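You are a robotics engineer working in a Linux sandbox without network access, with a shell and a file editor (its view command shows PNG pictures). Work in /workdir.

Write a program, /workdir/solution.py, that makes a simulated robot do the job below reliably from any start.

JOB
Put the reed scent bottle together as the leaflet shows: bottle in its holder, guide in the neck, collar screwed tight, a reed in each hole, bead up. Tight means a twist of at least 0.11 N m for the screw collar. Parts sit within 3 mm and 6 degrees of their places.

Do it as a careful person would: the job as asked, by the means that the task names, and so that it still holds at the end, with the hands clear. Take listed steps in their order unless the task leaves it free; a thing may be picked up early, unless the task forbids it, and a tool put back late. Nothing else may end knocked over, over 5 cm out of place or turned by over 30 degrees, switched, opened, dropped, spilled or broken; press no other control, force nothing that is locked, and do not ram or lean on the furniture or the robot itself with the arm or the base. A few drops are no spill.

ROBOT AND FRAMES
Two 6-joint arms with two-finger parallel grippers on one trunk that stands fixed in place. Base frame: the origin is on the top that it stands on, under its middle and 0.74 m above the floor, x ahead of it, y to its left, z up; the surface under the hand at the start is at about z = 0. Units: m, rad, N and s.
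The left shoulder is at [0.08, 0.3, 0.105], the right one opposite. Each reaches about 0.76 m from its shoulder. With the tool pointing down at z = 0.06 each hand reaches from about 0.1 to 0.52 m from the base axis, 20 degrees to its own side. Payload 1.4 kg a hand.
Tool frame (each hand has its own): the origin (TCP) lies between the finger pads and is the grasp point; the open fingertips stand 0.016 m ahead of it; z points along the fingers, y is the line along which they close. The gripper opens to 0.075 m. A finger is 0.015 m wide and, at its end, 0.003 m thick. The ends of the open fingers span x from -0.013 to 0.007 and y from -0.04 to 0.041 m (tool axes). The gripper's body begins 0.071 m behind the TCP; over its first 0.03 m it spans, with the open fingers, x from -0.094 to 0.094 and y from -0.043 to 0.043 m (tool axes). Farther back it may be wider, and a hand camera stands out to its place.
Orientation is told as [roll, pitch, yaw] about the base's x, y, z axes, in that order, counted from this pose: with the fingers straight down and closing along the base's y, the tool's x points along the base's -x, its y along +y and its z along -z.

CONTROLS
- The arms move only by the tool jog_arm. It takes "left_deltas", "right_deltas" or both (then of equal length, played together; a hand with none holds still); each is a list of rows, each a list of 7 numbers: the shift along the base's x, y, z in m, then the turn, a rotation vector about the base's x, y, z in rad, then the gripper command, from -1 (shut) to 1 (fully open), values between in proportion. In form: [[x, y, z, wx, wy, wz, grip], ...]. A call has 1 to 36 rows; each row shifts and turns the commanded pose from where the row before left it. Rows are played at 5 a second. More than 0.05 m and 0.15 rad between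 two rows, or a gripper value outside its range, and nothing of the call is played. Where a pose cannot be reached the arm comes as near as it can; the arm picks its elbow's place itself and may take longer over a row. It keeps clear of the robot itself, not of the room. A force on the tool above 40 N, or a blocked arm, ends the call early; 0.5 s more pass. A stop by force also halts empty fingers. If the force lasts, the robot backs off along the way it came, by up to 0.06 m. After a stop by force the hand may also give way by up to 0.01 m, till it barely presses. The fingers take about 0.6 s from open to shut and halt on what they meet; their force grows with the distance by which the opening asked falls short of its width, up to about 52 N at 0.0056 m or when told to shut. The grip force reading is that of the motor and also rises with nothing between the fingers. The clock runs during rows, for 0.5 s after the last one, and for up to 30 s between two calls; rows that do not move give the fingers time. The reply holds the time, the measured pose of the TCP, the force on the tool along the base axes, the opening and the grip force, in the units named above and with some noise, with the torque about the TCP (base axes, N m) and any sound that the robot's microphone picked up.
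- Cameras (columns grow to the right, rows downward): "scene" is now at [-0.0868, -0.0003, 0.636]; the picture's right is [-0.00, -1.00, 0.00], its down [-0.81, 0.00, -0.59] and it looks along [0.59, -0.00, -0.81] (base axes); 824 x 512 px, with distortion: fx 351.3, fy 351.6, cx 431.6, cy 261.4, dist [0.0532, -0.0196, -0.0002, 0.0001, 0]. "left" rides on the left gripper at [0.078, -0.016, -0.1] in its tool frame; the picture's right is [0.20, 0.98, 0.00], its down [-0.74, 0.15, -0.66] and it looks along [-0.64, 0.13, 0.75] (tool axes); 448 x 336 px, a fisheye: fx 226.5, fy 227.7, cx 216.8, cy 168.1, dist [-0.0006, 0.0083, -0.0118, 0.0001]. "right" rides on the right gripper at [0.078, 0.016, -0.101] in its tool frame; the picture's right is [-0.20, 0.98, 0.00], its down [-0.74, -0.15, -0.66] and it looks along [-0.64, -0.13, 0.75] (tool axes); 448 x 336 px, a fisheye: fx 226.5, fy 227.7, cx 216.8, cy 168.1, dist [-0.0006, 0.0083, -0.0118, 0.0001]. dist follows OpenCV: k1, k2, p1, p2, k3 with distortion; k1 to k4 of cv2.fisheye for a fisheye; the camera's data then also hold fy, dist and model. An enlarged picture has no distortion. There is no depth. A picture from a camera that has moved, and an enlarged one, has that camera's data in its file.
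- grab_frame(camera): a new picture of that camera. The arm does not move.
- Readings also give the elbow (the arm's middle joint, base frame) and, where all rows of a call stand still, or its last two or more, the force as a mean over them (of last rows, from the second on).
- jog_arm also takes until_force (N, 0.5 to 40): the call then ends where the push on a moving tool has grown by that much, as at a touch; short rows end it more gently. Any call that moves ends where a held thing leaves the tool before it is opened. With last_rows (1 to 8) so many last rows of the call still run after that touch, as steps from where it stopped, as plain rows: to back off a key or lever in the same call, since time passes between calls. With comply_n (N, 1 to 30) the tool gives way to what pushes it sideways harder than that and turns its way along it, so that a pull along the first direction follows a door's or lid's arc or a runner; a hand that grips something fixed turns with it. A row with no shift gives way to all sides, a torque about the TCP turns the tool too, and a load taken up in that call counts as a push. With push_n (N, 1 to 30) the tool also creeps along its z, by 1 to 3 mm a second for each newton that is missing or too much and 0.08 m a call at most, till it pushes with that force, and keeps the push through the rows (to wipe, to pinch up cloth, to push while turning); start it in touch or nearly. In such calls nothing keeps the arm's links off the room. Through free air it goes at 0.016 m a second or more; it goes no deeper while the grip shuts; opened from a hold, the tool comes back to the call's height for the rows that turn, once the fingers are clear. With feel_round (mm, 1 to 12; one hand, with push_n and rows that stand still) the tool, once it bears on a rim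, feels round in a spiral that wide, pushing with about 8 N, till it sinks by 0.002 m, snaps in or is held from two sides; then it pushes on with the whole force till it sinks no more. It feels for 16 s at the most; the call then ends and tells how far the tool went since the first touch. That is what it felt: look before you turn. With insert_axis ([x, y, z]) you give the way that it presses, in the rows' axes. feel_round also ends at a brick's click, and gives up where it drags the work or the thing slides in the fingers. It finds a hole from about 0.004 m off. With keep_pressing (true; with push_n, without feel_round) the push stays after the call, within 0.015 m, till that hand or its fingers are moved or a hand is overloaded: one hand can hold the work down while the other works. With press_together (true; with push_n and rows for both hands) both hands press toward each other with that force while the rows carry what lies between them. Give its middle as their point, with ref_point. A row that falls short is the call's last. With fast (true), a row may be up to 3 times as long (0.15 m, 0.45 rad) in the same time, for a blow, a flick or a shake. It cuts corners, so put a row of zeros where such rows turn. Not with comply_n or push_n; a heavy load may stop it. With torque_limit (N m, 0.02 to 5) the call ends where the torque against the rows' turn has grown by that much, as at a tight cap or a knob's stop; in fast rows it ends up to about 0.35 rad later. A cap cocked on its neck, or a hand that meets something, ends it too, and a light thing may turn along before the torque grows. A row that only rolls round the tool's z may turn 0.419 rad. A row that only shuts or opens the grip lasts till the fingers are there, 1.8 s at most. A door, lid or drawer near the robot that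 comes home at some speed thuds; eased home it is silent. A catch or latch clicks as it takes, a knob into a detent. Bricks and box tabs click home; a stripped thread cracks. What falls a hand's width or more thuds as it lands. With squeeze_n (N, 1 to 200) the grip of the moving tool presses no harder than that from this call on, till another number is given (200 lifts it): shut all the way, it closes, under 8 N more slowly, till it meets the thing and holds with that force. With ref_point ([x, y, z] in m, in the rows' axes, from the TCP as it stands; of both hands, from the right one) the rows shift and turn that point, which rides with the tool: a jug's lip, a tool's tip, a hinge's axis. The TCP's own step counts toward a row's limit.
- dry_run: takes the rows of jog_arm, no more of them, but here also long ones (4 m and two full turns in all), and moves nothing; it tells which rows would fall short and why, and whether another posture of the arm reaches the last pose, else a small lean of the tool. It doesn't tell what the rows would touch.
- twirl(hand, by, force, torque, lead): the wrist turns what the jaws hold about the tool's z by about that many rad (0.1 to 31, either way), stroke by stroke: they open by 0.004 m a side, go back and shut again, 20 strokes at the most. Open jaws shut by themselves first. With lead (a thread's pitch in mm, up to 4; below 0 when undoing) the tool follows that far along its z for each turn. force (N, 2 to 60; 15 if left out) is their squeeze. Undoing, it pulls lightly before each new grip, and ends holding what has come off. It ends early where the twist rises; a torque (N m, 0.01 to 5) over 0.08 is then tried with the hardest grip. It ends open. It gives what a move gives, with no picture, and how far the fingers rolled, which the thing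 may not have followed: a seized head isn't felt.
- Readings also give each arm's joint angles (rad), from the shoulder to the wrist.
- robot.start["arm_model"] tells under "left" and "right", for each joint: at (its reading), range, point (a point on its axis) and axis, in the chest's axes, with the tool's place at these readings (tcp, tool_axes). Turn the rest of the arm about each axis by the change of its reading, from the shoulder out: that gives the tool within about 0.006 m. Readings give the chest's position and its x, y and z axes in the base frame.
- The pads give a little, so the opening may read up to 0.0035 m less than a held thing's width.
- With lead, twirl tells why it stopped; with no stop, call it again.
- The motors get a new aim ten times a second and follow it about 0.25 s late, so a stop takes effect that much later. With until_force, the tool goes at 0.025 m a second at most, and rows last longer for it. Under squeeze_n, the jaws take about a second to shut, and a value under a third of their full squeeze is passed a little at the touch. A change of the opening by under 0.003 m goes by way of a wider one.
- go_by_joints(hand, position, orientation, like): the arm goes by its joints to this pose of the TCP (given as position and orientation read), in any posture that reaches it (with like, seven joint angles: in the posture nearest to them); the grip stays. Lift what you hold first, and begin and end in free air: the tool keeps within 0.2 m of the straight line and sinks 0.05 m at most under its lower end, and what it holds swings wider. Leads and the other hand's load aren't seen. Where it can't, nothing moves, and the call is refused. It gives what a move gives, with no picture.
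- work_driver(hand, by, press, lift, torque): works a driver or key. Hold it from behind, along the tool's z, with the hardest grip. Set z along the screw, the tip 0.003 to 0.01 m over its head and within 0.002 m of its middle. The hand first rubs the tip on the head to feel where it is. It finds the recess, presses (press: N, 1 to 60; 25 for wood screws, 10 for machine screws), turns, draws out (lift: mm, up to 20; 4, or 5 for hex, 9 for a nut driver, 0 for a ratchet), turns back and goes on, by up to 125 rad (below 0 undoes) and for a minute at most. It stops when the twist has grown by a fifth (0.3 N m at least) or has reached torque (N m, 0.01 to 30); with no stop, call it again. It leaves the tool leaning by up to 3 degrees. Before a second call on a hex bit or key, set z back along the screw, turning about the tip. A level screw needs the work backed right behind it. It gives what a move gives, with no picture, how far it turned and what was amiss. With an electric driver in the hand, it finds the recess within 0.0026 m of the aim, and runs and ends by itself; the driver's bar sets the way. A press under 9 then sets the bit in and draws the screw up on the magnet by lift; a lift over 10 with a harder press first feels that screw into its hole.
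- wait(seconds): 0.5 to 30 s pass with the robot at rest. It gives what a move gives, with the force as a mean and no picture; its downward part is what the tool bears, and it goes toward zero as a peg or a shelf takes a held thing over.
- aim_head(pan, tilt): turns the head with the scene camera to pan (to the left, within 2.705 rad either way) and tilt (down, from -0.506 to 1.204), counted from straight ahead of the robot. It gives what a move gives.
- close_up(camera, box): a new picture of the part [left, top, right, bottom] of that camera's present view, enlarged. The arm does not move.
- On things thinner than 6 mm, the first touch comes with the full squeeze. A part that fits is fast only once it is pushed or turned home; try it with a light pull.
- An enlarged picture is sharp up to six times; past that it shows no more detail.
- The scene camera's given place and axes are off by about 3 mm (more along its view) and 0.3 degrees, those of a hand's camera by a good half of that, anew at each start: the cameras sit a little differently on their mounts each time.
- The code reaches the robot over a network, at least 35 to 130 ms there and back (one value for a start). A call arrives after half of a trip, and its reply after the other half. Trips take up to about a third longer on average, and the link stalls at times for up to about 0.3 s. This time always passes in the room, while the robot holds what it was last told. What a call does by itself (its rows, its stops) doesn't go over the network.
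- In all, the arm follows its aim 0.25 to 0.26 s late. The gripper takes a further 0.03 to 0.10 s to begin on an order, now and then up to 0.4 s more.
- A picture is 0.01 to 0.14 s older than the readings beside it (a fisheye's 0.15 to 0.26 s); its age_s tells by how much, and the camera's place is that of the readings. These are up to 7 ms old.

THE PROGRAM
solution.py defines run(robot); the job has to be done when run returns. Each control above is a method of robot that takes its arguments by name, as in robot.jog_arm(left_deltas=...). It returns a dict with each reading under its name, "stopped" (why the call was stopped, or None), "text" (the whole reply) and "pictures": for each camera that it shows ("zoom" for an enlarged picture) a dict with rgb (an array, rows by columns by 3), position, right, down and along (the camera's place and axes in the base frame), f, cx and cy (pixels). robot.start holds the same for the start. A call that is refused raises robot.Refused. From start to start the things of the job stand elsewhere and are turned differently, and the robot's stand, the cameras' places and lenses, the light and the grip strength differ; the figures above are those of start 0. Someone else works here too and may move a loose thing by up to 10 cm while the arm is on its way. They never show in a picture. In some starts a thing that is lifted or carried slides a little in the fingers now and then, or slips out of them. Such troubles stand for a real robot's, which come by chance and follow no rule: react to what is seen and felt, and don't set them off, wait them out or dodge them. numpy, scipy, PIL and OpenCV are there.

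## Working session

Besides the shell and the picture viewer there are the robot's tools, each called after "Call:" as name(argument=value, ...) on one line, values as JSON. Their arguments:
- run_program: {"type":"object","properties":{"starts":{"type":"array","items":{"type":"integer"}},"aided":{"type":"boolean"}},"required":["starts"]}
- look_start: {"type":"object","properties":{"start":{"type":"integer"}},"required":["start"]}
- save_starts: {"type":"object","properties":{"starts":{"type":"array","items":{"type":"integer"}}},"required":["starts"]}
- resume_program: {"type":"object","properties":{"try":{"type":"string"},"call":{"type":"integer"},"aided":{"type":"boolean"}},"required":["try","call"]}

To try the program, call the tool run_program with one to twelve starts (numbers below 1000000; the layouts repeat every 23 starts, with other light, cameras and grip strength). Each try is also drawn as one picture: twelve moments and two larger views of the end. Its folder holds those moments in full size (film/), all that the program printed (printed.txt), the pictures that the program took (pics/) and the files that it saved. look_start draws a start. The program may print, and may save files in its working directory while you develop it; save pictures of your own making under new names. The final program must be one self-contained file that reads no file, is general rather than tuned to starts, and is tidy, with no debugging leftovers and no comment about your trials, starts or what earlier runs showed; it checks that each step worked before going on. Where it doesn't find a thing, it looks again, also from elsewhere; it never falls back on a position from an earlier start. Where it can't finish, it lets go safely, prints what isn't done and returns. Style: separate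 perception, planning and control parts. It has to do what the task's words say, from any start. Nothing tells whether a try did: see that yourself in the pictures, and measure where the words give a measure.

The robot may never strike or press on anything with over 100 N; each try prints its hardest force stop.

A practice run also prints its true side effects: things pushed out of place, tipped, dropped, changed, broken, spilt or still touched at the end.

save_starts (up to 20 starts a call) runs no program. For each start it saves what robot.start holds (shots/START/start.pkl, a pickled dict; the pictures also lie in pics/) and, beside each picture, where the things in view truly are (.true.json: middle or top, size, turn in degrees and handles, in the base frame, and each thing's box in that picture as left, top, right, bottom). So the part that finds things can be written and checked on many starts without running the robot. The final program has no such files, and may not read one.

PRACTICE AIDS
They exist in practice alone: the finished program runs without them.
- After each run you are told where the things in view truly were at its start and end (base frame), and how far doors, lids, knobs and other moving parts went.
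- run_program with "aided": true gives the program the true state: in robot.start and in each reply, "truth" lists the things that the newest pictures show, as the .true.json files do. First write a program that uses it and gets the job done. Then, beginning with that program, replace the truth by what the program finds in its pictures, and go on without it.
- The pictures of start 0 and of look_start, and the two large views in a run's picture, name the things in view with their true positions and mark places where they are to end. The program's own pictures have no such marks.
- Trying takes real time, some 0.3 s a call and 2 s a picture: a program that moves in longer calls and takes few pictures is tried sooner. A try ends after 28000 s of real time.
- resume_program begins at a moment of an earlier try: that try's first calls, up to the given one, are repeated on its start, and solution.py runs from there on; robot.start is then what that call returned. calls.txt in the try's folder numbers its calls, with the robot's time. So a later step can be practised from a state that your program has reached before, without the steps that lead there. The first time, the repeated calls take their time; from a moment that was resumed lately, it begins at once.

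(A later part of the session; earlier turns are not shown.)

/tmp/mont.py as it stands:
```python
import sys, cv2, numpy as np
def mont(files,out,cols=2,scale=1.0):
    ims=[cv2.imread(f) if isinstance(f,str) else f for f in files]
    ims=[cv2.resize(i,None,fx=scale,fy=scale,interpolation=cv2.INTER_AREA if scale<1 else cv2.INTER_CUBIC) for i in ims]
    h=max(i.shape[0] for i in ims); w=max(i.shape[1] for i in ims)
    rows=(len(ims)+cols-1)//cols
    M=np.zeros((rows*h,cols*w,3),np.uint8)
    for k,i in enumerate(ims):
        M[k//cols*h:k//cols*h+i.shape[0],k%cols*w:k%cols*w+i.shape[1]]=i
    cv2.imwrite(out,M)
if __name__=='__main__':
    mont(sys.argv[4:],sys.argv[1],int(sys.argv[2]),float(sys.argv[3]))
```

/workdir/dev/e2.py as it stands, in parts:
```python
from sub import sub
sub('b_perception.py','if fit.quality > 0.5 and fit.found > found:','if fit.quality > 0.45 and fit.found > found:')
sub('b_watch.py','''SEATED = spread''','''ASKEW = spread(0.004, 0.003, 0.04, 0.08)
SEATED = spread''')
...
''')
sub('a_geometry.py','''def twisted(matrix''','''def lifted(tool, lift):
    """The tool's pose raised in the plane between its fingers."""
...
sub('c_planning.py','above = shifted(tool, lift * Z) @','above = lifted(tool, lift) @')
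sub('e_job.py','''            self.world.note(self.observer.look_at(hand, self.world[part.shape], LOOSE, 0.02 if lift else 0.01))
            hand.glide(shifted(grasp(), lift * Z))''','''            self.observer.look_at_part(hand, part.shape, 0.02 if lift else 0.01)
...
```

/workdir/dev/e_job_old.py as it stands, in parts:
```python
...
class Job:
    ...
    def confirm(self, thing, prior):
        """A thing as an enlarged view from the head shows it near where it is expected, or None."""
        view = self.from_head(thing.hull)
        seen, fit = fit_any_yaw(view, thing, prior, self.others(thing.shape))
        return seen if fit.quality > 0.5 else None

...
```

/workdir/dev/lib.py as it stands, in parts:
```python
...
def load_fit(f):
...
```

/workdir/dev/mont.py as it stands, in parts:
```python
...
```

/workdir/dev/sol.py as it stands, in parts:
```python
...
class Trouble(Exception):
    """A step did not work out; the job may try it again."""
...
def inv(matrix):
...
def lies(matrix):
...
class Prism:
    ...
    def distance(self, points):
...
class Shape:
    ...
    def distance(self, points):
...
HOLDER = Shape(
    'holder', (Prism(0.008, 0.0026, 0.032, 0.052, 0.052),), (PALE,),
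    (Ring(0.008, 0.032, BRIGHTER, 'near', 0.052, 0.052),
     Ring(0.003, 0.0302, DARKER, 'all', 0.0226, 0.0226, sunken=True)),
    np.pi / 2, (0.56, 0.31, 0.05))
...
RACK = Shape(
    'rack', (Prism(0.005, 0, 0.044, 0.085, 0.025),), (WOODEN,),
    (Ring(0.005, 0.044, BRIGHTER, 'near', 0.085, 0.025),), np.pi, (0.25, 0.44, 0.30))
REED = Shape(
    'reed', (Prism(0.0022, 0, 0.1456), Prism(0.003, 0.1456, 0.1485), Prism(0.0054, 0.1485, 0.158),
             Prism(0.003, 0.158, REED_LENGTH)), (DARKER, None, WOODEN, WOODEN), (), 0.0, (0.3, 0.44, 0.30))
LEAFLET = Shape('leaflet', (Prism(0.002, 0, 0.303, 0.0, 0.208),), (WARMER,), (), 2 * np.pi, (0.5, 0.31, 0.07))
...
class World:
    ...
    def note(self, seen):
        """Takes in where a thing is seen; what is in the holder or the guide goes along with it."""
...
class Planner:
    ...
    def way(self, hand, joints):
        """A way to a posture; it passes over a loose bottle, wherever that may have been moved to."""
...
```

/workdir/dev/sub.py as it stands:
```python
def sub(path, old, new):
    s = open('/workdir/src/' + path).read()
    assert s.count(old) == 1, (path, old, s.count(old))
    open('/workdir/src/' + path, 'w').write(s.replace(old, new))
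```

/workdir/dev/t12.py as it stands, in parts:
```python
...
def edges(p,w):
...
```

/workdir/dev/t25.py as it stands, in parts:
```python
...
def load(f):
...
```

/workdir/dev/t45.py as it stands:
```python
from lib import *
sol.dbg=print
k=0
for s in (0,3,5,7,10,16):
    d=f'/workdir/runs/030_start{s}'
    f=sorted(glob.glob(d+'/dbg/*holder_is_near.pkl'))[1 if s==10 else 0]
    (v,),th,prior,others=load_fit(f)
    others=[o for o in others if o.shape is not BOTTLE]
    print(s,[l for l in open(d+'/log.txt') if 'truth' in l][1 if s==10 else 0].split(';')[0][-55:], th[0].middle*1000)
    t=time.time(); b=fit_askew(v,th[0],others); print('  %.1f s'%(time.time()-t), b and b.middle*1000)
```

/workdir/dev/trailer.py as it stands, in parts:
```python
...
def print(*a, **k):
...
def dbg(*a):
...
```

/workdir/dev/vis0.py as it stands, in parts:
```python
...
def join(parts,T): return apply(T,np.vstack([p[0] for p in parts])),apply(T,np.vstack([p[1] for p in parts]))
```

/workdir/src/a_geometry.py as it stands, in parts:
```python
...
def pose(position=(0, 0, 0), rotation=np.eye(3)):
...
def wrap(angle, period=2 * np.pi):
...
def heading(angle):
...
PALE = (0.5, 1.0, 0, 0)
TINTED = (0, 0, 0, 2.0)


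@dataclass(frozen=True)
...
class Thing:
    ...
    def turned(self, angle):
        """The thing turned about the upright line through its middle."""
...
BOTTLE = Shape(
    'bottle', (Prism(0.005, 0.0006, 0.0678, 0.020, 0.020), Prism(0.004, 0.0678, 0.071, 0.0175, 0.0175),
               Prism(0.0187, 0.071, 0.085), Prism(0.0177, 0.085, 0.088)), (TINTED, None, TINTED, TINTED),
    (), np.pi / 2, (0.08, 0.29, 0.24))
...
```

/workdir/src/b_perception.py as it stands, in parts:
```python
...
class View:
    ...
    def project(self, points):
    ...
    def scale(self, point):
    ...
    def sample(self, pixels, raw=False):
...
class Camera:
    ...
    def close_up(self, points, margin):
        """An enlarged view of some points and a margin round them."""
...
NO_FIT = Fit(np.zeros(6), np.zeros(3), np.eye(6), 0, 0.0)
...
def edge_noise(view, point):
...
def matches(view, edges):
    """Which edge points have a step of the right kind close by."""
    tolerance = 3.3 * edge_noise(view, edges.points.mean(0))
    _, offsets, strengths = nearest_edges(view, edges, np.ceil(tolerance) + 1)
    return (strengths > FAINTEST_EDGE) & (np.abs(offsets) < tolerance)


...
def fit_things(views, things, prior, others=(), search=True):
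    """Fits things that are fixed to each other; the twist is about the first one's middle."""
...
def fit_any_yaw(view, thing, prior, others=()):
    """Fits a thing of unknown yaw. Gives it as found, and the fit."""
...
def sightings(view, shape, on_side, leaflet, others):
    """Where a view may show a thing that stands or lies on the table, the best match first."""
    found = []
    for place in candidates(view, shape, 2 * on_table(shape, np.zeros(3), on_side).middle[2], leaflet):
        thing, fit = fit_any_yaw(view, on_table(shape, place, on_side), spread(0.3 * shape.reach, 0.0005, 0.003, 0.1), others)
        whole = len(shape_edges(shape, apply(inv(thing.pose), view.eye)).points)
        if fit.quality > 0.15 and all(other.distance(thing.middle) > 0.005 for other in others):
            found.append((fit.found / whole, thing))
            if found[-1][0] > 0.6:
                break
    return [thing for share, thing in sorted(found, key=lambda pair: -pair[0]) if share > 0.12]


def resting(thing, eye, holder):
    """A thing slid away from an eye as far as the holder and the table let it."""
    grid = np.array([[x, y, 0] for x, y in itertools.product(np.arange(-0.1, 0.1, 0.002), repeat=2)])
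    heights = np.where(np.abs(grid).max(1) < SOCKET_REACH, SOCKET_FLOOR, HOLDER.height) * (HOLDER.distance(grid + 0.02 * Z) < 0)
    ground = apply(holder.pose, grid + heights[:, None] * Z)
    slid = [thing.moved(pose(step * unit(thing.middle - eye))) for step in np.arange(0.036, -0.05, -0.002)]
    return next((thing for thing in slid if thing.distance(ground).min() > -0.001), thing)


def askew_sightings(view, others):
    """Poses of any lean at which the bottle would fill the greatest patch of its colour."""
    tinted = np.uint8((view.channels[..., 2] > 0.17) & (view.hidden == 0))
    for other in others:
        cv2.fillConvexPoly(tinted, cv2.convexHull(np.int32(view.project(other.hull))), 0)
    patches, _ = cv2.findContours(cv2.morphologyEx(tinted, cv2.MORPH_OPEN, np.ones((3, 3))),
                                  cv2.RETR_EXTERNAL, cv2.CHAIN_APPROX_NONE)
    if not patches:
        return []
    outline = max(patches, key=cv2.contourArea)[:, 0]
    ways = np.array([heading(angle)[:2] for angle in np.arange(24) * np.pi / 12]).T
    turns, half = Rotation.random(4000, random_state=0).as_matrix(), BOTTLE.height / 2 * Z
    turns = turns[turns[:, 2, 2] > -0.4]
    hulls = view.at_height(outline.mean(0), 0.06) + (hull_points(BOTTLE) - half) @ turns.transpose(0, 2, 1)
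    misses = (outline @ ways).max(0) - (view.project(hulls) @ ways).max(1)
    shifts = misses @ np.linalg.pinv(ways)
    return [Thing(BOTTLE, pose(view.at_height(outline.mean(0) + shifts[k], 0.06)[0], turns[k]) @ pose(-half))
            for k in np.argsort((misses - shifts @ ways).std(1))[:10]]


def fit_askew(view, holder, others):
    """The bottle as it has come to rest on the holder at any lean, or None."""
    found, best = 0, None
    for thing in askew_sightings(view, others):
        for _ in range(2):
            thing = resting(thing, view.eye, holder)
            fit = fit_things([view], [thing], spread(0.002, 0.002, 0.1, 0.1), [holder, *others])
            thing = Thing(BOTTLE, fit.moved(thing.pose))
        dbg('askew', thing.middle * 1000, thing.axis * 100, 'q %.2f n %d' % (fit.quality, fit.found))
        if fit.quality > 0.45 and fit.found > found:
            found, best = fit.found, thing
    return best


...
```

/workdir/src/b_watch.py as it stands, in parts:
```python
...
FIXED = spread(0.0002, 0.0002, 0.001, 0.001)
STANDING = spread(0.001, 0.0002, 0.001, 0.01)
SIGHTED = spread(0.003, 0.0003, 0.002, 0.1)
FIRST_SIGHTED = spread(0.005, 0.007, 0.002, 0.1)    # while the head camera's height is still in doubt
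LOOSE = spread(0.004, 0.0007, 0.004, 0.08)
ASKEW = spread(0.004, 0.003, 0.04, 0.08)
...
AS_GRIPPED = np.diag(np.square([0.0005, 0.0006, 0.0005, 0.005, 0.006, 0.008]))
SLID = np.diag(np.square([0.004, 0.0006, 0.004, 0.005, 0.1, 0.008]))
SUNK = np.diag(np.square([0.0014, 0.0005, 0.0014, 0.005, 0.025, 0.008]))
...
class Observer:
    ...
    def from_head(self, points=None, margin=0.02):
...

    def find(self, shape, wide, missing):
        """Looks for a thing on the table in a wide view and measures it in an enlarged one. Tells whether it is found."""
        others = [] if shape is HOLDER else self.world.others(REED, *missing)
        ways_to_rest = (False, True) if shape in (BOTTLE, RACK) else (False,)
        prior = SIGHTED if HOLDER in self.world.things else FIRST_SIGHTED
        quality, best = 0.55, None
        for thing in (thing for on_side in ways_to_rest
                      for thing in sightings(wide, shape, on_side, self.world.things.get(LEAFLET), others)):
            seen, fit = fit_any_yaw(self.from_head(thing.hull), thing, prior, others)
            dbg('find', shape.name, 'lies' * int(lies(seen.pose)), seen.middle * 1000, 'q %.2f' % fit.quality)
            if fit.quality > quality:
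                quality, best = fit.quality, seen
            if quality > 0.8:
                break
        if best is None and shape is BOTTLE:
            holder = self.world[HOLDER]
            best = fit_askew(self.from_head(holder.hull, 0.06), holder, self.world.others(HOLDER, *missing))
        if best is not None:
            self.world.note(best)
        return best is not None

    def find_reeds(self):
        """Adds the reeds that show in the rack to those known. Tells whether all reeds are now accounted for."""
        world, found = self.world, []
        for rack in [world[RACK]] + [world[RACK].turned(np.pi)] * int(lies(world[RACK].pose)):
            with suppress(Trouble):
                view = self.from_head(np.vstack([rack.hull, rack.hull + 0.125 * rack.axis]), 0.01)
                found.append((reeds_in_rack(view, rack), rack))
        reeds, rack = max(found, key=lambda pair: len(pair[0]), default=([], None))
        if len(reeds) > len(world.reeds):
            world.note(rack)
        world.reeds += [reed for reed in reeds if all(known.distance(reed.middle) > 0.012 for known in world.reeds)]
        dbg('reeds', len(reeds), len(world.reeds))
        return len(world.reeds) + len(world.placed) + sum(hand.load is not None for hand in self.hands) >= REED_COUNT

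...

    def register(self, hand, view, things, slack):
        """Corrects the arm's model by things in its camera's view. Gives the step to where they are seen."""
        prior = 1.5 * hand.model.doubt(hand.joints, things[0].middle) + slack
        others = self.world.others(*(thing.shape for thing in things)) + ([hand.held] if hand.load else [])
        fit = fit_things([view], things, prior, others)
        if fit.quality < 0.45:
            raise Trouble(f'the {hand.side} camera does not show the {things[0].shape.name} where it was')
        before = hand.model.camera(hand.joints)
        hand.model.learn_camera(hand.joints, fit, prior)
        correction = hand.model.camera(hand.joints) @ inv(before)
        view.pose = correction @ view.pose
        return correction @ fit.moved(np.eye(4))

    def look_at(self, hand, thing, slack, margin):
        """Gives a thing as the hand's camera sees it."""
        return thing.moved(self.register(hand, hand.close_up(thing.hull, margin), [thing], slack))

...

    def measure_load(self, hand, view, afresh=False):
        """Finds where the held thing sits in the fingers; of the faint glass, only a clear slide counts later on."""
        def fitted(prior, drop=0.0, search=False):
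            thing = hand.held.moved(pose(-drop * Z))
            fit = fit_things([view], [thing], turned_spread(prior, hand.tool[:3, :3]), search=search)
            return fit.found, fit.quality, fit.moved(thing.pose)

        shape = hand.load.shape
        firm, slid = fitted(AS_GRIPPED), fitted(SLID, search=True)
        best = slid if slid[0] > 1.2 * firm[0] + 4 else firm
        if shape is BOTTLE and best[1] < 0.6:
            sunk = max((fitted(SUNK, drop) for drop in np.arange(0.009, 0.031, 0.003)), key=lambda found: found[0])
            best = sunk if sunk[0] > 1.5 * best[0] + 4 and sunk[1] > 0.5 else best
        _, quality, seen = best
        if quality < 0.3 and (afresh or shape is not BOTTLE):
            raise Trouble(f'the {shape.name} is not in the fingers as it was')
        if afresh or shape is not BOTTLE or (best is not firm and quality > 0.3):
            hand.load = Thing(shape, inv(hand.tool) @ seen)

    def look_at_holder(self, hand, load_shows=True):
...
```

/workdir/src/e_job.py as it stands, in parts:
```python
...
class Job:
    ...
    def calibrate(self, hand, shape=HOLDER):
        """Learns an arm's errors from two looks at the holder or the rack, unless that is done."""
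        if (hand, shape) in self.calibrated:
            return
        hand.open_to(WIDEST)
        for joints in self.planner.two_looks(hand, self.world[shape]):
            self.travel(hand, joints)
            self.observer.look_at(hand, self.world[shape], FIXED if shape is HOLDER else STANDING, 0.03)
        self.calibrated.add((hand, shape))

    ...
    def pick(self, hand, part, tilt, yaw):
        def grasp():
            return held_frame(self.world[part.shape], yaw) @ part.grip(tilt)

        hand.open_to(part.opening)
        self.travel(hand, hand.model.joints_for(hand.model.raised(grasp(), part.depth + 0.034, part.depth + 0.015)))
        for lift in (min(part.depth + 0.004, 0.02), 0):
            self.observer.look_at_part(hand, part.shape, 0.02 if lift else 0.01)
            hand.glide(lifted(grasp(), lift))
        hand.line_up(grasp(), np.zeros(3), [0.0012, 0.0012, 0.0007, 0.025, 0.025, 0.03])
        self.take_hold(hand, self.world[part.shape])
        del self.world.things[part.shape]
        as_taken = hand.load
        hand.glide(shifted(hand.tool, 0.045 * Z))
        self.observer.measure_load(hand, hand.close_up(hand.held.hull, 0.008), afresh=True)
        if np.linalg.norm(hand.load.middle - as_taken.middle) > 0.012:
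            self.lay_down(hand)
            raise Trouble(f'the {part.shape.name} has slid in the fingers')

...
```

View /tmp/m.png

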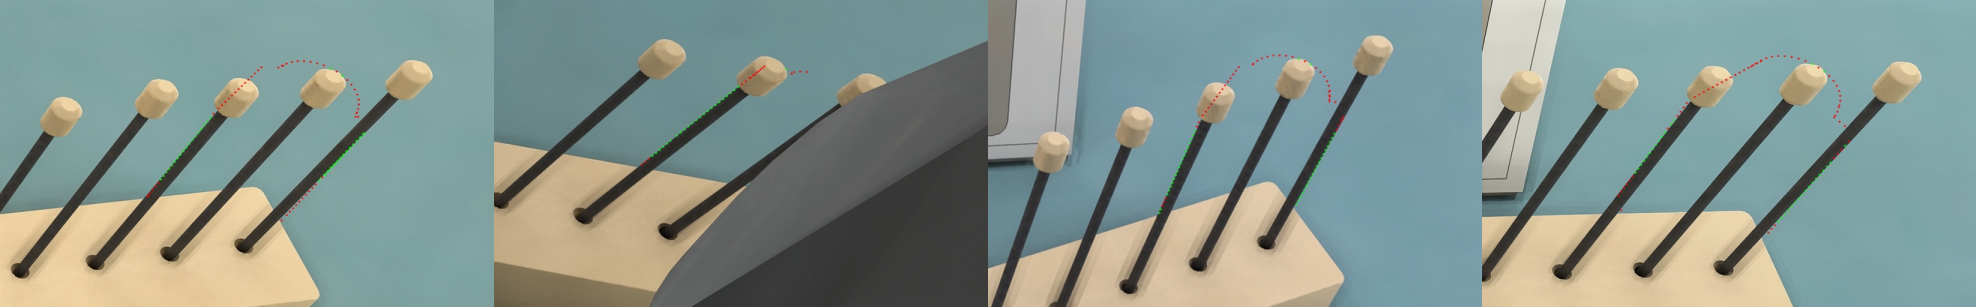

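```bash
cd /workdir/dev; cat > e3.py <<'EOF'
from sub import sub
sub('b_perception.py','''    """Which edge points have a step of the right kind close by."""
    tolerance = 3.3 * edge_noise(view, edges.points.mean(0))
''','''    """Which edge points have a step of the right kind close by; glass shows its outline less exactly."""
    middle, is_glass = edges.points.mean(0), np.all(edges.contrast == TINTED)
    tolerance = 3.3 * edge_noise(view, middle) + 0.0005 * view.scale(middle) * is_glass
''')
sub('b_perception.py','''def resting(thing''','''def shows_glass(view, thing):
    """Whether most of a thing's inside has the colour of the glass."""
    return np.median(view.sample(view.project((thing.hull + thing.middle) / 2))[:, 2]) > GLASS_YELLOWNESS / 2


def resting(thing''')
sub('b_perception.py','view.channels[..., 2] > 0.17','view.channels[..., 2] > GLASS_YELLOWNESS')
sub('b_perception.py','if fit.quality > 0.45 and fit.found > found:','if fit.quality > 0.6 and fit.found > found:')
sub('a_geometry.py','''TINTED = (0, 0, 0, 2.0)
''','''TINTED = (0, 0, 0, 2.0)
GLASS_YELLOWNESS = 0.17     # more than the table and the holder have
''')
sub('b_watch.py','''            seen, fit = fit_any_yaw(self.from_head(thing.hull), thing, prior, others)
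''','''            view = self.from_head(thing.hull)
            seen, fit = fit_any_yaw(view, thing, prior, others)
''')
sub('b_watch.py','''            if fit.quality > quality:
''','''            if fit.quality > quality and (shape is not BOTTLE or shows_glass(view, seen)):
''')
EOF
python3 e3.py; cat >> t55.py <<'EOF'
print()
def decide(fits,k,r1,trig):
    F=[(f[0][k],f[0][k]/f[1],f[2]) for f in fits]; firm=F[0]
    moved=max(F[1:] if firm[1]<trig else F[1:2],key=lambda f:f[0])
    best=moved if moved[0]>r1*firm[0]+4 else firm
    return best,best is firm
for args in [(2,1.15,.75),(2,1.2,.75),(2,1.15,.8),(2,1.15,.7)]:
    line=[]
    for s in (0,3,6,12,20):
        e=[]
        for r in res:
            if r[2]==s:
                b,isfirm=decide(r[3],*args); e.append([0,s] if isfirm else [np.hypot(*b[2][:2]),abs(b[2][2])])
        e=np.array(e); line.append('%2d: z>2.5 %3.0f%% xy>1.5 %2.0f%%'%(s,100*(e[:,1]>2.5).mean(),100*(e[:,0]>1.5).mean()))
    print(args,' | '.join(line))
EOF
python3 t55.py | tail -4; cat > t56.py <<'EOF'
from lib import *
import re
res=[]; rng=np.random.default_rng(0)
out=pickle.load(open('/tmp/bottles.pkl','rb')); T=[];F=[]
for f,q,s,c,yaw in out:
    if q<.3: continue
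    (v,),(th,),prior,others=load_fit(f)
    y=np.median(v.sample(v.project((th.hull+th.middle)/2))[:,2])
    (T if np.linalg.norm((th.middle-c)[:2])<.04 else F).append(y)
print(len(T),np.percentile(T,[0,5,50]),len(F),np.percentile(F,[50,90,100]))
Q=[];W=[]
for f in sorted(glob.glob('/workdir/runs/02[6-9]_start*/dbg/*bottle_register.pkl')):
    (v,),(th,),prior,others=load_fit(f)
    fit=fit_things([v],[th],prior,others); Q.append(fit.quality)
    if fit.quality>.6:
        good=Thing(BOTTLE,fit.moved(th.pose))
        for _ in range(3):
            t=good.moved(pose(heading(rng.uniform(0,7))*rng.uniform(.012,.04))).turned(rng.normal(0,.15))
            g=fit_things([v],[t],prior,others); seen=Thing(BOTTLE,g.moved(t.pose))
            W.append((g.quality,np.linalg.norm(seen.middle-good.middle)*1000,abs(wrap(seen.yaw-good.yaw,np.pi/2))))
print(np.sort(Q).round(2)[:25]); W=np.array(W); bad=W[(W[:,1]>4)|(W[:,2]>.1)]; print(len(W),len(bad),np.percentile(bad[:,0],[50,90,95,100]),(bad[:,0]>.45).sum(),(bad[:,0]>.6).sum()); print(bad[np.argsort(-bad[:,0])[:12]].T)
EOF
python3 t56.py
```

```text
(2, 1.15, 0.75)  0: z>2.5   3% xy>1.5  3% |  3: z>2.5  18% xy>1.5 10% |  6: z>2.5   8% xy>1.5 12% | 12: z>2.5   8% xy>1.5 10% | 20: z>2.5   8% xy>1.5 12%
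(2, 1.2, 0.75)  0: z>2.5   2% xy>1.5  2% |  3: z>2.5  24% xy>1.5 10% |  6: z>2.5   8% xy>1.5 12% | 12: z>2.5   8% xy>1.5 10% | 20: z>2.5   8% xy>1.5 12%
(2, 1.15, 0.8)  0: z>2.5   3% xy>1.5  3% |  3: z>2.5  18% xy>1.5 10% |  6: z>2.5   8% xy>1.5 12% | 12: z>2.5   8% xy>1.5 10% | 20: z>2.5   8% xy>1.5 12%
(2, 1.15, 0.7)  0: z>2.5   3% xy>1.5  3% |  3: z>2.5  18% xy>1.5 10% |  6: z>2.5   8% xy>1.5 12% | 12: z>2.5   8% xy>1.5 10% | 20: z>2.5  10% xy>1.5 12%
365 [0.15 0.17 0.22] 75 [-0.01  0.    0.03]
[0.   0.01 0.01 0.02 0.03 0.22 0.37 0.58 0.84 0.88 0.9  0.9  0.91 0.92 0.92 0.92 0.92 0.92 0.92 0.93 0.93 0.94 0.94 0.94 0.95]
282 101 [0.27 0.69 0.76 0.86] 32 20
[[0.86 0.81 0.79 0.78 0.78 0.76 0.75 0.73 0.71 0.7  0.69 0.68]
 [2.1  0.73 1.92 0.86 1.29 4.75 0.84 1.04 1.14 2.93 2.18 4.51]
 [0.11 0.11 0.14 0.1  0.11 0.08 0.14 0.11 0.12 0.13 0.15 0.  ]]
```

```bash
cd /workdir/dev; cat > e4.py <<'EOF'
from sub import sub
sub('b_watch.py','''        firm, slid = fitted(AS_GRIPPED), fitted(SLID, search=True)
        best = slid if slid[0] > 1.2 * firm[0] + 4 else firm
        if shape is BOTTLE and best[1] < 0.6:
            sunk = max((fitted(SUNK, drop) for drop in np.arange(0.009, 0.031, 0.003)), key=lambda found: found[0])
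            best = sunk if sunk[0] > 1.5 * best[0] + 4 and sunk[1] > 0.5 else best
        _, quality, seen = best
        if quality < 0.3 and (afresh or shape is not BOTTLE):
            raise Trouble(f'the {shape.name} is not in the fingers as it was')
        if afresh or shape is not BOTTLE or (best is not firm and quality > 0.3):
            hand.load = Thing(shape, inv(hand.tool) @ seen)
''','''        firm, moved = fitted(AS_GRIPPED), [fitted(SLID, search=True)]
        if shape is BOTTLE and firm[0].quality < 0.75:
            moved += [fitted(SUNK, drop) for drop in np.arange(0.009, 0.031, 0.003)]
        moved = max(moved, key=lambda pair: pair[0].found)
        has_slid = moved[0].found > 1.2 * firm[0].found + 4
        fit, seen = moved if has_slid else firm
        if afresh or shape is not BOTTLE or (has_slid and fit.quality > 0.5):
            if fit.quality < 0.3:
                raise Trouble(f'the {shape.name} is not in the fingers as it was')
            hand.load = Thing(shape, inv(hand.tool) @ seen)
''')
sub('b_watch.py','''            return fit.found, fit.quality, fit.moved(thing.pose)''','''            return fit, fit.moved(thing.pose)''')
EOF
python3 e4.py; sed -i 's/^print(np.sort(Q).*/W=np.array(W); bad=W[W[:,1]>6]; print(len(bad)); print(bad[np.argsort(-bad[:,0])[:12]].T)/; s/^for f,q,s,c,yaw in out:/T=F=[0]\nfor f,q,s,c,yaw in []:/' t56.py; python3 t56.py; python3 t45.py | grep -v askew
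```

```text
1 [0. 0. 0.] 1 [0. 0. 0.]
77
[[ 0.61  0.59  0.56  0.52  0.51  0.51  0.5   0.47  0.46  0.44  0.44  0.38]
 [17.66  7.31  8.63  9.84 18.52 11.91 19.04 27.28  6.01 25.79 12.12 18.53]
 [ 0.02  0.11  0.01  0.1   0.    0.01  0.    0.14  0.01  0.11  0.17  0.19]]
0 [39 71s]    truth bottle [0.335, 0.065, 0.076] -110.0 0 [353.22  16.4   16.  ]
  7.2 s [340.14  62.47  72.98]
3 [41 74s]    truth bottle [0.238, -0.101, 0.079] 4.0 14 [ 253.42 -133.34   16.  ]
  7.4 s [239.02 -91.89  73.14]
5 0 70s]    truth bottle [0.301, -0.197, 0.055] -180.0 61 [ 299.2  -182.32   16.  ]
  6.9 s [ 298.43 -198.69   56.62]
7 46 95s]    truth bottle [0.346, -0.179, 0.073] 106.0 22 [ 360.28 -184.24   16.  ]
  7.3 s [ 356.32 -182.6    73.88]
10 [93 196s]    truth bottle [0.319, -0.23, 0.056] 90.0 57 [ 293.46 -231.98   16.  ]
  6.6 s [ 311.5  -231.69   57.39]
16 [39 70s]    truth bottle [0.366, 0.138, 0.076] -120.0 0 [348.55 120.96  16.  ]
  7.3 s [366.57 139.28  74.35]
```

```bash
cd /workdir/dev; cat > t57.py <<'EOF'
from lib import *
for pat in ('02[3-9]','03[02]'):
  Q=[]
  for f in sorted(glob.glob(f'/workdir/runs/{pat}_start*/dbg/*bottle_register.pkl')):
    (v,),(th,),prior,others=load_fit(f)
    fit=fit_things([v],[th],prior,others); Q.append((round(fit.quality,2),f[14:-20].replace('/dbg',''),int(th.middle[2]*1000),(fit.twist*1000).round().tolist()))
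  print(len(Q)); [print(*q) for q in sorted(Q) if .3<q[0]<.85]
EOF
python3 t57.py
```

```text
169
0.37 026_start99/015 43 [-30.0, 14.0, -11.0, 39.0, 21.0, -185.0]
0.55 024_start78/093 43 [1.0, -2.0, 2.0, -10.0, -5.0, 12.0]
0.58 029_start132/041 43 [-4.0, 4.0, 3.0, 7.0, -4.0, 10.0]
0.83 023_start67/059 43 [0.0, -0.0, 0.0, -2.0, -3.0, -5.0]
0.84 023_start53/031 44 [1.0, 0.0, 1.0, 1.0, -1.0, 2.0]
0.84 026_start100/056 44 [-11.0, 4.0, 10.0, -2.0, 6.0, 4.0]
96
0.44 030_start6/062 25 [-2.0, 2.0, -1.0, 8.0, -2.0, -3.0]
0.46 030_start6/082 24 [-2.0, 0.0, 1.0, 1.0, -7.0, -11.0]
0.76 032_start15/100 24 [-1.0, 0.0, -3.0, 19.0, -3.0, -22.0]
0.82 032_start14/092 73 [-0.0, 2.0, 1.0, -16.0, -10.0, 36.0]
0.83 032_start12/159 73 [-0.0, 1.0, 1.0, -6.0, -12.0, 31.0]
0.83 032_start15/099 24 [-0.0, 1.0, -1.0, -8.0, 15.0, 12.0]
0.83 032_start3/087 74 [-0.0, 0.0, 0.0, 5.0, -1.0, 6.0]
```

```bash
cd /workdir/runs; python3 ../dev/mont.py /tmp/m.png 4 0.7 030_start6/dbg/062_*.jpg 030_start6/dbg/082_*.jpg 024_start78/dbg/093_*.jpg 029_start132/dbg/041_*.jpg; grep -E "Trouble|_bottle_register" 030_start6/log.txt | cut -c1-120
```

```text
[39 88s]   fit 035_bottle_register q 0.74 n 93 [  0.1   4.5   1.7   3.6  -7.9 -11.2] sd [0.2 0.1 0.3 2.8 4.6 3.8]
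[41 91s]   fit 036_bottle_register q 0.75 n 93 [-0.6 -0.   0.4 -0.7 -0.8 -7.5] sd [0.2 0.1 0.1 3.  5.7 4.3]
[48 103s] Trouble: the bottle has been let slip at row 8 of 27.
[71 161s]   fit 061_bottle_register q 0.68 n 73 [ -0.1   0.4   1.7 -14.3   1.9   3. ] sd [0.2 0.1 0.2 4.  4.3 2.4]
[73 164s]   fit 062_bottle_register q 0.31 n 35 [-1.9  1.8 -1.4  7.9 -2.1 -2.8] sd [0.2 0.1 0.1 4.1 4.8 2.5]
[73 164s] Trouble: the left camera does not show the bottle where it was.
[93 208s]   fit 081_bottle_register q 0.68 n 73 [ -0.4   1.1   0.5 -10.9   0.4   2.5] sd [0.2 0.1 0.2 3.9 4.3 2.4]
[95 211s]   fit 082_bottle_register q 0.31 n 36 [ -1.7   0.1   1.5   1.   -7.2 -10.7] sd [0.1 0.1 0.1 3.3 3.4 2.9]
[95 211s] Trouble: the left camera does not show the bottle where it was.
[118 265s]   fit 107_bottle_register q 0.82 n 97 [ 0.1  1.   0.4 -2.1 -3.5  9.4] sd [0.1 0.1 0.2 4.2 4.4 2.5]
[120 269s]   fit 108_bottle_register q 0.53 n 60 [-0.8  0.7  0.6 -2.8  5.9 -1.8] sd [0.1 0.1 0.1 2.9 3.4 2. ]
[140 325s]   fit 123_bottle_register q 0.83 n 88 [-0.8  0.9  1.5  3.4  9.6  3.2] sd [0.2 0.1 0.3 3.  3.  4.3]
[142 328s]   fit 124_bottle_register q 0.65 n 79 [-0.3  0.2 -0.  -1.1 -2.4  3.9] sd [0.1 0.1 0.1 2.9 3.4 4.1]
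```

View /tmp/m.png

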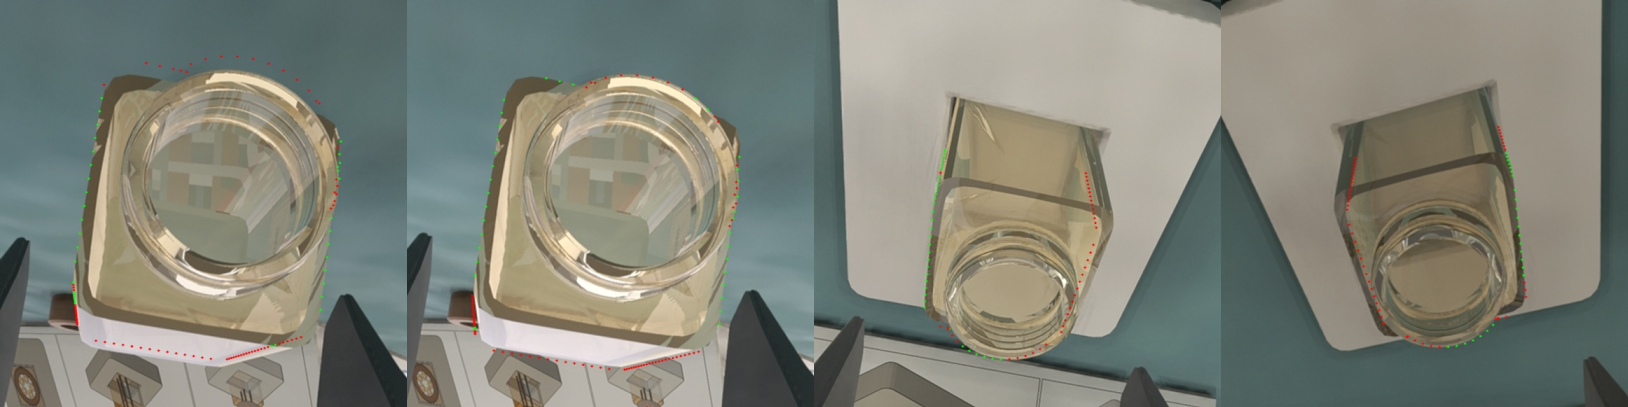

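```bash
cd /workdir/dev; cat > e5.py <<'EOF'
from sub import sub
sub('b_perception.py','all(other.distance(thing.middle) > 0.005 for other in others)','all(other.distance(thing.hull).min() > -0.004 for other in others)')
sub('b_perception.py','''    """The bottle as it has come to rest on the holder at any lean, or None."""
    found, best = 0, None
''','''    """Fits the bottle as it has come to rest on the holder at any lean. Gives it as found, and the fit."""
    fits = []
''')
sub('b_perception.py','''        if fit.quality > 0.6 and fit.found > found:
            found, best = fit.found, thing
    return best
''','''        fits.append((thing, fit))
    return max(fits, key=lambda pair: pair[1].found * pair[1].quality, default=(None, NO_FIT))
''')
s=open('../src/b_watch.py').read()
a=s.index('    def find(self'); b=s.index('    def find_reeds')
s=s[:a]+'''    def closer_looks(self, shape, wide, missing):
        """Measures a thing wherever a wide view may show it. Yields each enlarged view, the thing and its fit."""
        world = self.world
        others = [] if shape is HOLDER else world.others(REED, *missing)
        prior = SIGHTED if HOLDER in world.things else FIRST_SIGHTED
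        for on_side in (False, True) if shape in (BOTTLE, RACK) else (False,):
            for thing in sightings(wide, shape, on_side, world.things.get(LEAFLET), others):
                view = self.from_head(thing.hull)
                yield view, *fit_any_yaw(view, thing, prior, others)
        if shape is BOTTLE:
            view = self.from_head(world[HOLDER].hull, 0.06)
            yield view, *fit_askew(view, world[HOLDER], world.others(HOLDER, *missing))

    def find(self, shape, wide, missing):
        """Looks for a thing, and tells whether it is found."""
        quality, best = 0.55, None
        for view, seen, fit in self.closer_looks(shape, wide, missing):
            dbg('find', shape.name, 'lies' * int(lies(seen.pose)), seen.middle * 1000, 'q %.2f' % fit.quality) if seen else None
            if fit.quality > quality and (shape is not BOTTLE or shows_glass(view, seen)):
                quality, best = fit.quality, seen
            if quality > 0.75:
                break
        if best is not None:
            self.world.note(best)
        return best is not None

'''+s[b:]
open('../src/b_watch.py','w').write(s)
sub('b_watch.py','def register(self, hand, view, things, slack):','def register(self, hand, view, things, slack, least_quality=0.45):')
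sub('b_watch.py','''        if fit.quality < 0.45:
            raise Trouble(f'the {hand.side} camera''','''        if fit.quality < least_quality:
            raise Trouble(f'the {hand.side} camera''')
s=open('../src/b_watch.py').read()
a=s.index('    def look_at(self'); b=s.index('    def measure_load')
s=s[:a]+'''    def look_at_fixture(self, hand, shape):
        """Corrects the arm's model by the holder or the rack."""
        thing = self.world[shape]
        self.register(hand, hand.close_up(thing.hull, 0.03), [thing], FIXED if shape is HOLDER else STANDING)

    def look_at_part(self, hand, shape, is_first_look):
        """Measures a part that is about to be taken; one that rests on the holder may lean any way."""
        thing = self.world[shape]
        slack = ASKEW if self.world[HOLDER].distance(thing.hull).min() < 0.008 else LOOSE
        margin, least_quality = (0.02, 0.62) if is_first_look else (0.01, 0.4)
        self.world.note(thing.moved(self.register(hand, hand.close_up(thing.hull, margin), [thing], slack, least_quality)))

'''+s[b:]
open('../src/b_watch.py','w').write(s)
sub('e_job.py','self.observer.look_at(hand, self.world[shape], FIXED if shape is HOLDER else STANDING, 0.03)','self.observer.look_at_fixture(hand, shape)')
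sub('e_job.py','self.observer.look_at_part(hand, part.shape, 0.02 if lift else 0.01)','self.observer.look_at_part(hand, part.shape, is_first_look=lift > 0)')
EOF
python3 e5.py; grep -n "look_at(" ../src/*; cat t33.py; cat par.sh; ls ../shots | wc -l; grep -l "find(" t*.py
```

```text
from lib import *
import types
S0=pickle.load(open('/workdir/shots/0/start.pkl','rb'))
def true_world(i):
    th=truth_of(i); W=World()
    for n,sh in NAMES.items():
        if n in th: W.things[sh]=true_thing(th[n])
    W.things.setdefault(HOLDER,Thing(HOLDER,upright([.3,-.18,0])))
    if 'leaflet' in th:
        L=th['leaflet']; yaw=np.radians(L['yaw']+90)
        W.things[LEAFLET]=Thing(LEAFLET,pose(np.array(L['centre'])*[1,1,0]-.089*heading(yaw),rot(yaw*Z)@rot(LEAFLET_LEAN*Y)))
    else: W.things[LEAFLET]=find_leaflet(View(pickle.load(open(f'/workdir/shots/{i}/start.pkl','rb'))['pictures']['scene'])) or Thing(LEAFLET,pose([.6,0,0],rot(.52*Y)))
    if th['reed rack']['tilt']>45: W.things[RACK]=on_table(RACK,np.array(th['reed rack']['centre'])*[1,1,0],True).turned(np.radians(89))
    R=W[RACK]
    for k in range(5):
        s=R.pose@pose([(k-2)*REED_PITCH,0,RACK_FLOOR]); W.reeds.append(Thing(REED,twisted(s,np.r_[0,0,0,.06*np.cross(Z,R.axis)],apply(s,.025*Z))))
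    return W
def fake_job(i):
    robot=types.SimpleNamespace(start=S0,Refused=KeyboardInterrupt); job=Job(robot); W=true_world(i)
    job.world.things,job.world.reeds=W.things,W.reeds; job.moves=0; job.log=[]
    for h in job.hands:
        h.joints=h.parked
        def follow(way,*a,h=h,**k): h.joints=way[-1]; job.moves+=len(way)
        h.follow=follow; h.regain_aim=lambda:None; h.open_to=lambda o,h=h:setattr(h,'opening',o); h.close_up=lambda *a:None
        h.line_up=lambda *a,**k:False; h.grip=lambda f:None
    O=job.observer
    L=[.67,.47,.46,.52,.42,.47,.57,.47,.52,.73,.42,.42,.48,.62,.52,.46,.77,.58,.77,.57,.52,.52,.76][i%23]; job.world.table_sides=L-1.3,L
    for h in job.hands: h.parked=job.planner.plan_parking(h); job.park(h)
    for h in job.hands: job.travel(h,h.mirrored(LEANING)); job.park(h)
    O.look_at=lambda hand,thing,*a:thing; O.measure_load=lambda *a,**k:None; O.look_at_holder=lambda h,**k:job.world[HOLDER]
    O.look_at_reed=lambda *a:None; O.begin_watch=lambda w:None; O.measure_reed_beside=lambda *a:None
    O.look_at_hole=lambda w,n,e:(job.world.reed_in(n),False)
    def hip(shape,height):
        t=job.world.things.get(shape); return 0.0 if t is not None and not job.world.is_on_table(shape) else np.inf
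    O.height_in_place=hip
    def survey(*shapes):
        for s in shapes:
            t=job.world[s]
            job.world.things[s]=t.moved(pose((on_table(s,0*Z,lies(t.pose)).middle[2]-t.middle[2])*Z))
    job.survey=survey
    def take_hold(hand,thing): hand.opening=PART_OF[thing.shape].width; hand.load=between_pads(thing.moved(inv(hand.tool)))
    job.take_hold=take_hold
    def put(hand,part,yaw):
        seat=Thing(part.shape,job.world[HOLDER].pose@pose(part.seat*Z)); T=held_frame(seat,yaw)@grip_of(hand.load)
        job.travel(hand,hand.model.joints_for(shifted(T,(part.clear+.018)*Z))); hand.glide(T); job.let_go(hand,hand.held)
    job.put=put
    def enter_hole(hand,plan,e): hand.glide(tool_holding(hand.load,[*job.world.hole(plan.hole)[:2],.125],plan.yaw))
    job.enter_hole=enter_hole
    sol.dbg=lambda *a:job.log.append(a)
    return job
if __name__=='__main__':
  for i in map(int,sys.argv[1:]):
    job=fake_job(i); t=time.time(); out=[]
    try:
        for p in PARTS:
            if p.shape in job.world.things: job.fit_part(p)
            else: job.world.things[p.shape]=Thing(p.shape,job.world[HOLDER].pose@pose(p.seat*Z)); job.world.assembled.append(p.shape)
        job.world.things[COLLAR]=job.world[COLLAR].moved(pose(-.006*Z))
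        while len(job.world.placed)<5: job.place_reed()
        job.clear_hands()
    except Exception as e: out.append('FAIL %r %s'%(e,[f.lineno for f in __import__('traceback').extract_tb(e.__traceback__)]))
    print(i,'%.0fs'%(time.time()-t),job.moves,' '.join('%s%s%.2f%s'%(a[0][0],a[1][0],a[2],'*'*(a[0]!='reed' and a[5] is not None)) if a[0] in('bottle','guide','collar','reed') else a[3][6:9] if a[0]=='  hole' else '!%.0f'%(a[1][0]*1000) if a[0]=='  way' and a[2] is None else '' if a[0]=='  way' else a[0][16:20] if a[0].startswith('  appr') else '' for a in job.log),*out,flush=True)
#!/bin/bash
# par.sh script args... : splits the args over two processes
s=$1; shift; a=(); b=(); k=0
for x in "$@"; do if (( k++ % 2 )); then b+=($x); else a+=($x); fi; done
export OMP_NUM_THREADS=1 OPENBLAS_NUM_THREADS=1
python3 $s "${a[@]}" > /tmp/a.txt 2>&1 & sleep 2; python3 $s "${b[@]}" > /tmp/b.txt 2>&1; wait; sort -s -n -k1,1 /tmp/a.txt /tmp/b.txt
30
```

```bash
cd /workdir; wc -l src/*.py; cat dev/build.py; cat dev/m1.py; cat dev/t33.py
```

```text
   351 src/a_geometry.py
   649 src/b_perception.py
   271 src/b_watch.py
   318 src/c_planning.py
   336 src/c_plans.py
   222 src/d_control.py
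   455 src/e_job.py
  2602 total
import glob,sys,re
src=''.join(open(f).read() for f in sorted(glob.glob('/workdir/src/[a-z]_*.py')))
if sys.argv[1]!='final':
    src+='\n\n'+open(sys.argv[1]).read()+open('/workdir/dev/trailer.py').read()
else:
    src=''.join(l for l in src.splitlines(True) if not l.strip().startswith('dbg('))
open('/workdir/solution.py','w').write(src)
compile(src,'solution.py','exec'); print(len(src.split('\n')),'lines')
TRACED=['first_survey','calibrate','pick','put','set_down','park','tighten','recover','take_reed','bring_reed','settle_reed']
def MAIN(robot): _run(robot)
from lib import *
import types
S0=pickle.load(open('/workdir/shots/0/start.pkl','rb'))
def true_world(i):
    th=truth_of(i); W=World()
    for n,sh in NAMES.items():
        if n in th: W.things[sh]=true_thing(th[n])
    W.things.setdefault(HOLDER,Thing(HOLDER,upright([.3,-.18,0])))
    if 'leaflet' in th:
        L=th['leaflet']; yaw=np.radians(L['yaw']+90)
        W.things[LEAFLET]=Thing(LEAFLET,pose(np.array(L['centre'])*[1,1,0]-.089*heading(yaw),rot(yaw*Z)@rot(LEAFLET_LEAN*Y)))
    else: W.things[LEAFLET]=find_leaflet(View(pickle.load(open(f'/workdir/shots/{i}/start.pkl','rb'))['pictures']['scene'])) or Thing(LEAFLET,pose([.6,0,0],rot(.52*Y)))
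    if th['reed rack']['tilt']>45: W.things[RACK]=on_table(RACK,np.array(th['reed rack']['centre'])*[1,1,0],True).turned(np.radians(89))
    R=W[RACK]
    for k in range(5):
        s=R.pose@pose([(k-2)*REED_PITCH,0,RACK_FLOOR]); W.reeds.append(Thing(REED,twisted(s,np.r_[0,0,0,.06*np.cross(Z,R.axis)],apply(s,.025*Z))))
    return W
def fake_job(i):
    robot=types.SimpleNamespace(start=S0,Refused=KeyboardInterrupt); job=Job(robot); W=true_world(i)
    job.world.things,job.world.reeds=W.things,W.reeds; job.moves=0; job.log=[]
    for h in job.hands:
        h.joints=h.parked
        def follow(way,*a,h=h,**k): h.joints=way[-1]; job.moves+=len(way)
        h.follow=follow; h.regain_aim=lambda:None; h.open_to=lambda o,h=h:setattr(h,'opening',o); h.close_up=lambda *a:None
        h.line_up=lambda *a,**k:False; h.grip=lambda f:None
    O=job.observer
    L=[.67,.47,.46,.52,.42,.47,.57,.47,.52,.73,.42,.42,.48,.62,.52,.46,.77,.58,.77,.57,.52,.52,.76][i%23]; job.world.table_sides=L-1.3,L
    for h in job.hands: h.parked=job.planner.plan_parking(h); job.park(h)
    for h in job.hands: job.travel(h,h.mirrored(LEANING)); job.park(h)
    O.look_at=lambda hand,thing,*a:thing; O.measure_load=lambda *a,**k:None; O.look_at_holder=lambda h,**k:job.world[HOLDER]
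    O.look_at_reed=lambda *a:None; O.begin_watch=lambda w:None; O.measure_reed_beside=lambda *a:None
    O.look_at_hole=lambda w,n,e:(job.world.reed_in(n),False)
    def hip(shape,height):
        t=job.world.things.get(shape); return 0.0 if t is not None and not job.world.is_on_table(shape) else np.inf
    O.height_in_place=hip
    def survey(*shapes):
        for s in shapes:
            t=job.world[s]
            job.world.things[s]=t.moved(pose((on_table(s,0*Z,lies(t.pose)).middle[2]-t.middle[2])*Z))
    job.survey=survey
    def take_hold(hand,thing): hand.opening=PART_OF[thing.shape].width; hand.load=between_pads(thing.moved(inv(hand.tool)))
    job.take_hold=take_hold
    def put(hand,part,yaw):
        seat=Thing(part.shape,job.world[HOLDER].pose@pose(part.seat*Z)); T=held_frame(seat,yaw)@grip_of(hand.load)
        job.travel(hand,hand.model.joints_for(shifted(T,(part.clear+.018)*Z))); hand.glide(T); job.let_go(hand,hand.held)
    job.put=put
    def enter_hole(hand,plan,e): hand.glide(tool_holding(hand.load,[*job.world.hole(plan.hole)[:2],.125],plan.yaw))
    job.enter_hole=enter_hole
    sol.dbg=lambda *a:job.log.append(a)
    return job
if __name__=='__main__':
  for i in map(int,sys.argv[1:]):
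    job=fake_job(i); t=time.time(); out=[]
    try:
        for p in PARTS:
            if p.shape in job.world.things: job.fit_part(p)
            else: job.world.things[p.shape]=Thing(p.shape,job.world[HOLDER].pose@pose(p.seat*Z)); job.world.assembled.append(p.shape)
        job.world.things[COLLAR]=job.world[COLLAR].moved(pose(-.006*Z))
        while len(job.world.placed)<5: job.place_reed()
        job.clear_hands()
    except Exception as e: out.append('FAIL %r %s'%(e,[f.lineno for f in __import__('traceback').extract_tb(e.__traceback__)]))
    print(i,'%.0fs'%(time.time()-t),job.moves,' '.join('%s%s%.2f%s'%(a[0][0],a[1][0],a[2],'*'*(a[0]!='reed' and a[5] is not None)) if a[0] in('bottle','guide','collar','reed') else a[3][6:9] if a[0]=='  hole' else '!%.0f'%(a[1][0]*1000) if a[0]=='  way' and a[2] is None else '' if a[0]=='  way' else a[0][16:20] if a[0].startswith('  appr') else '' for a in job.log),*out,flush=True)
```

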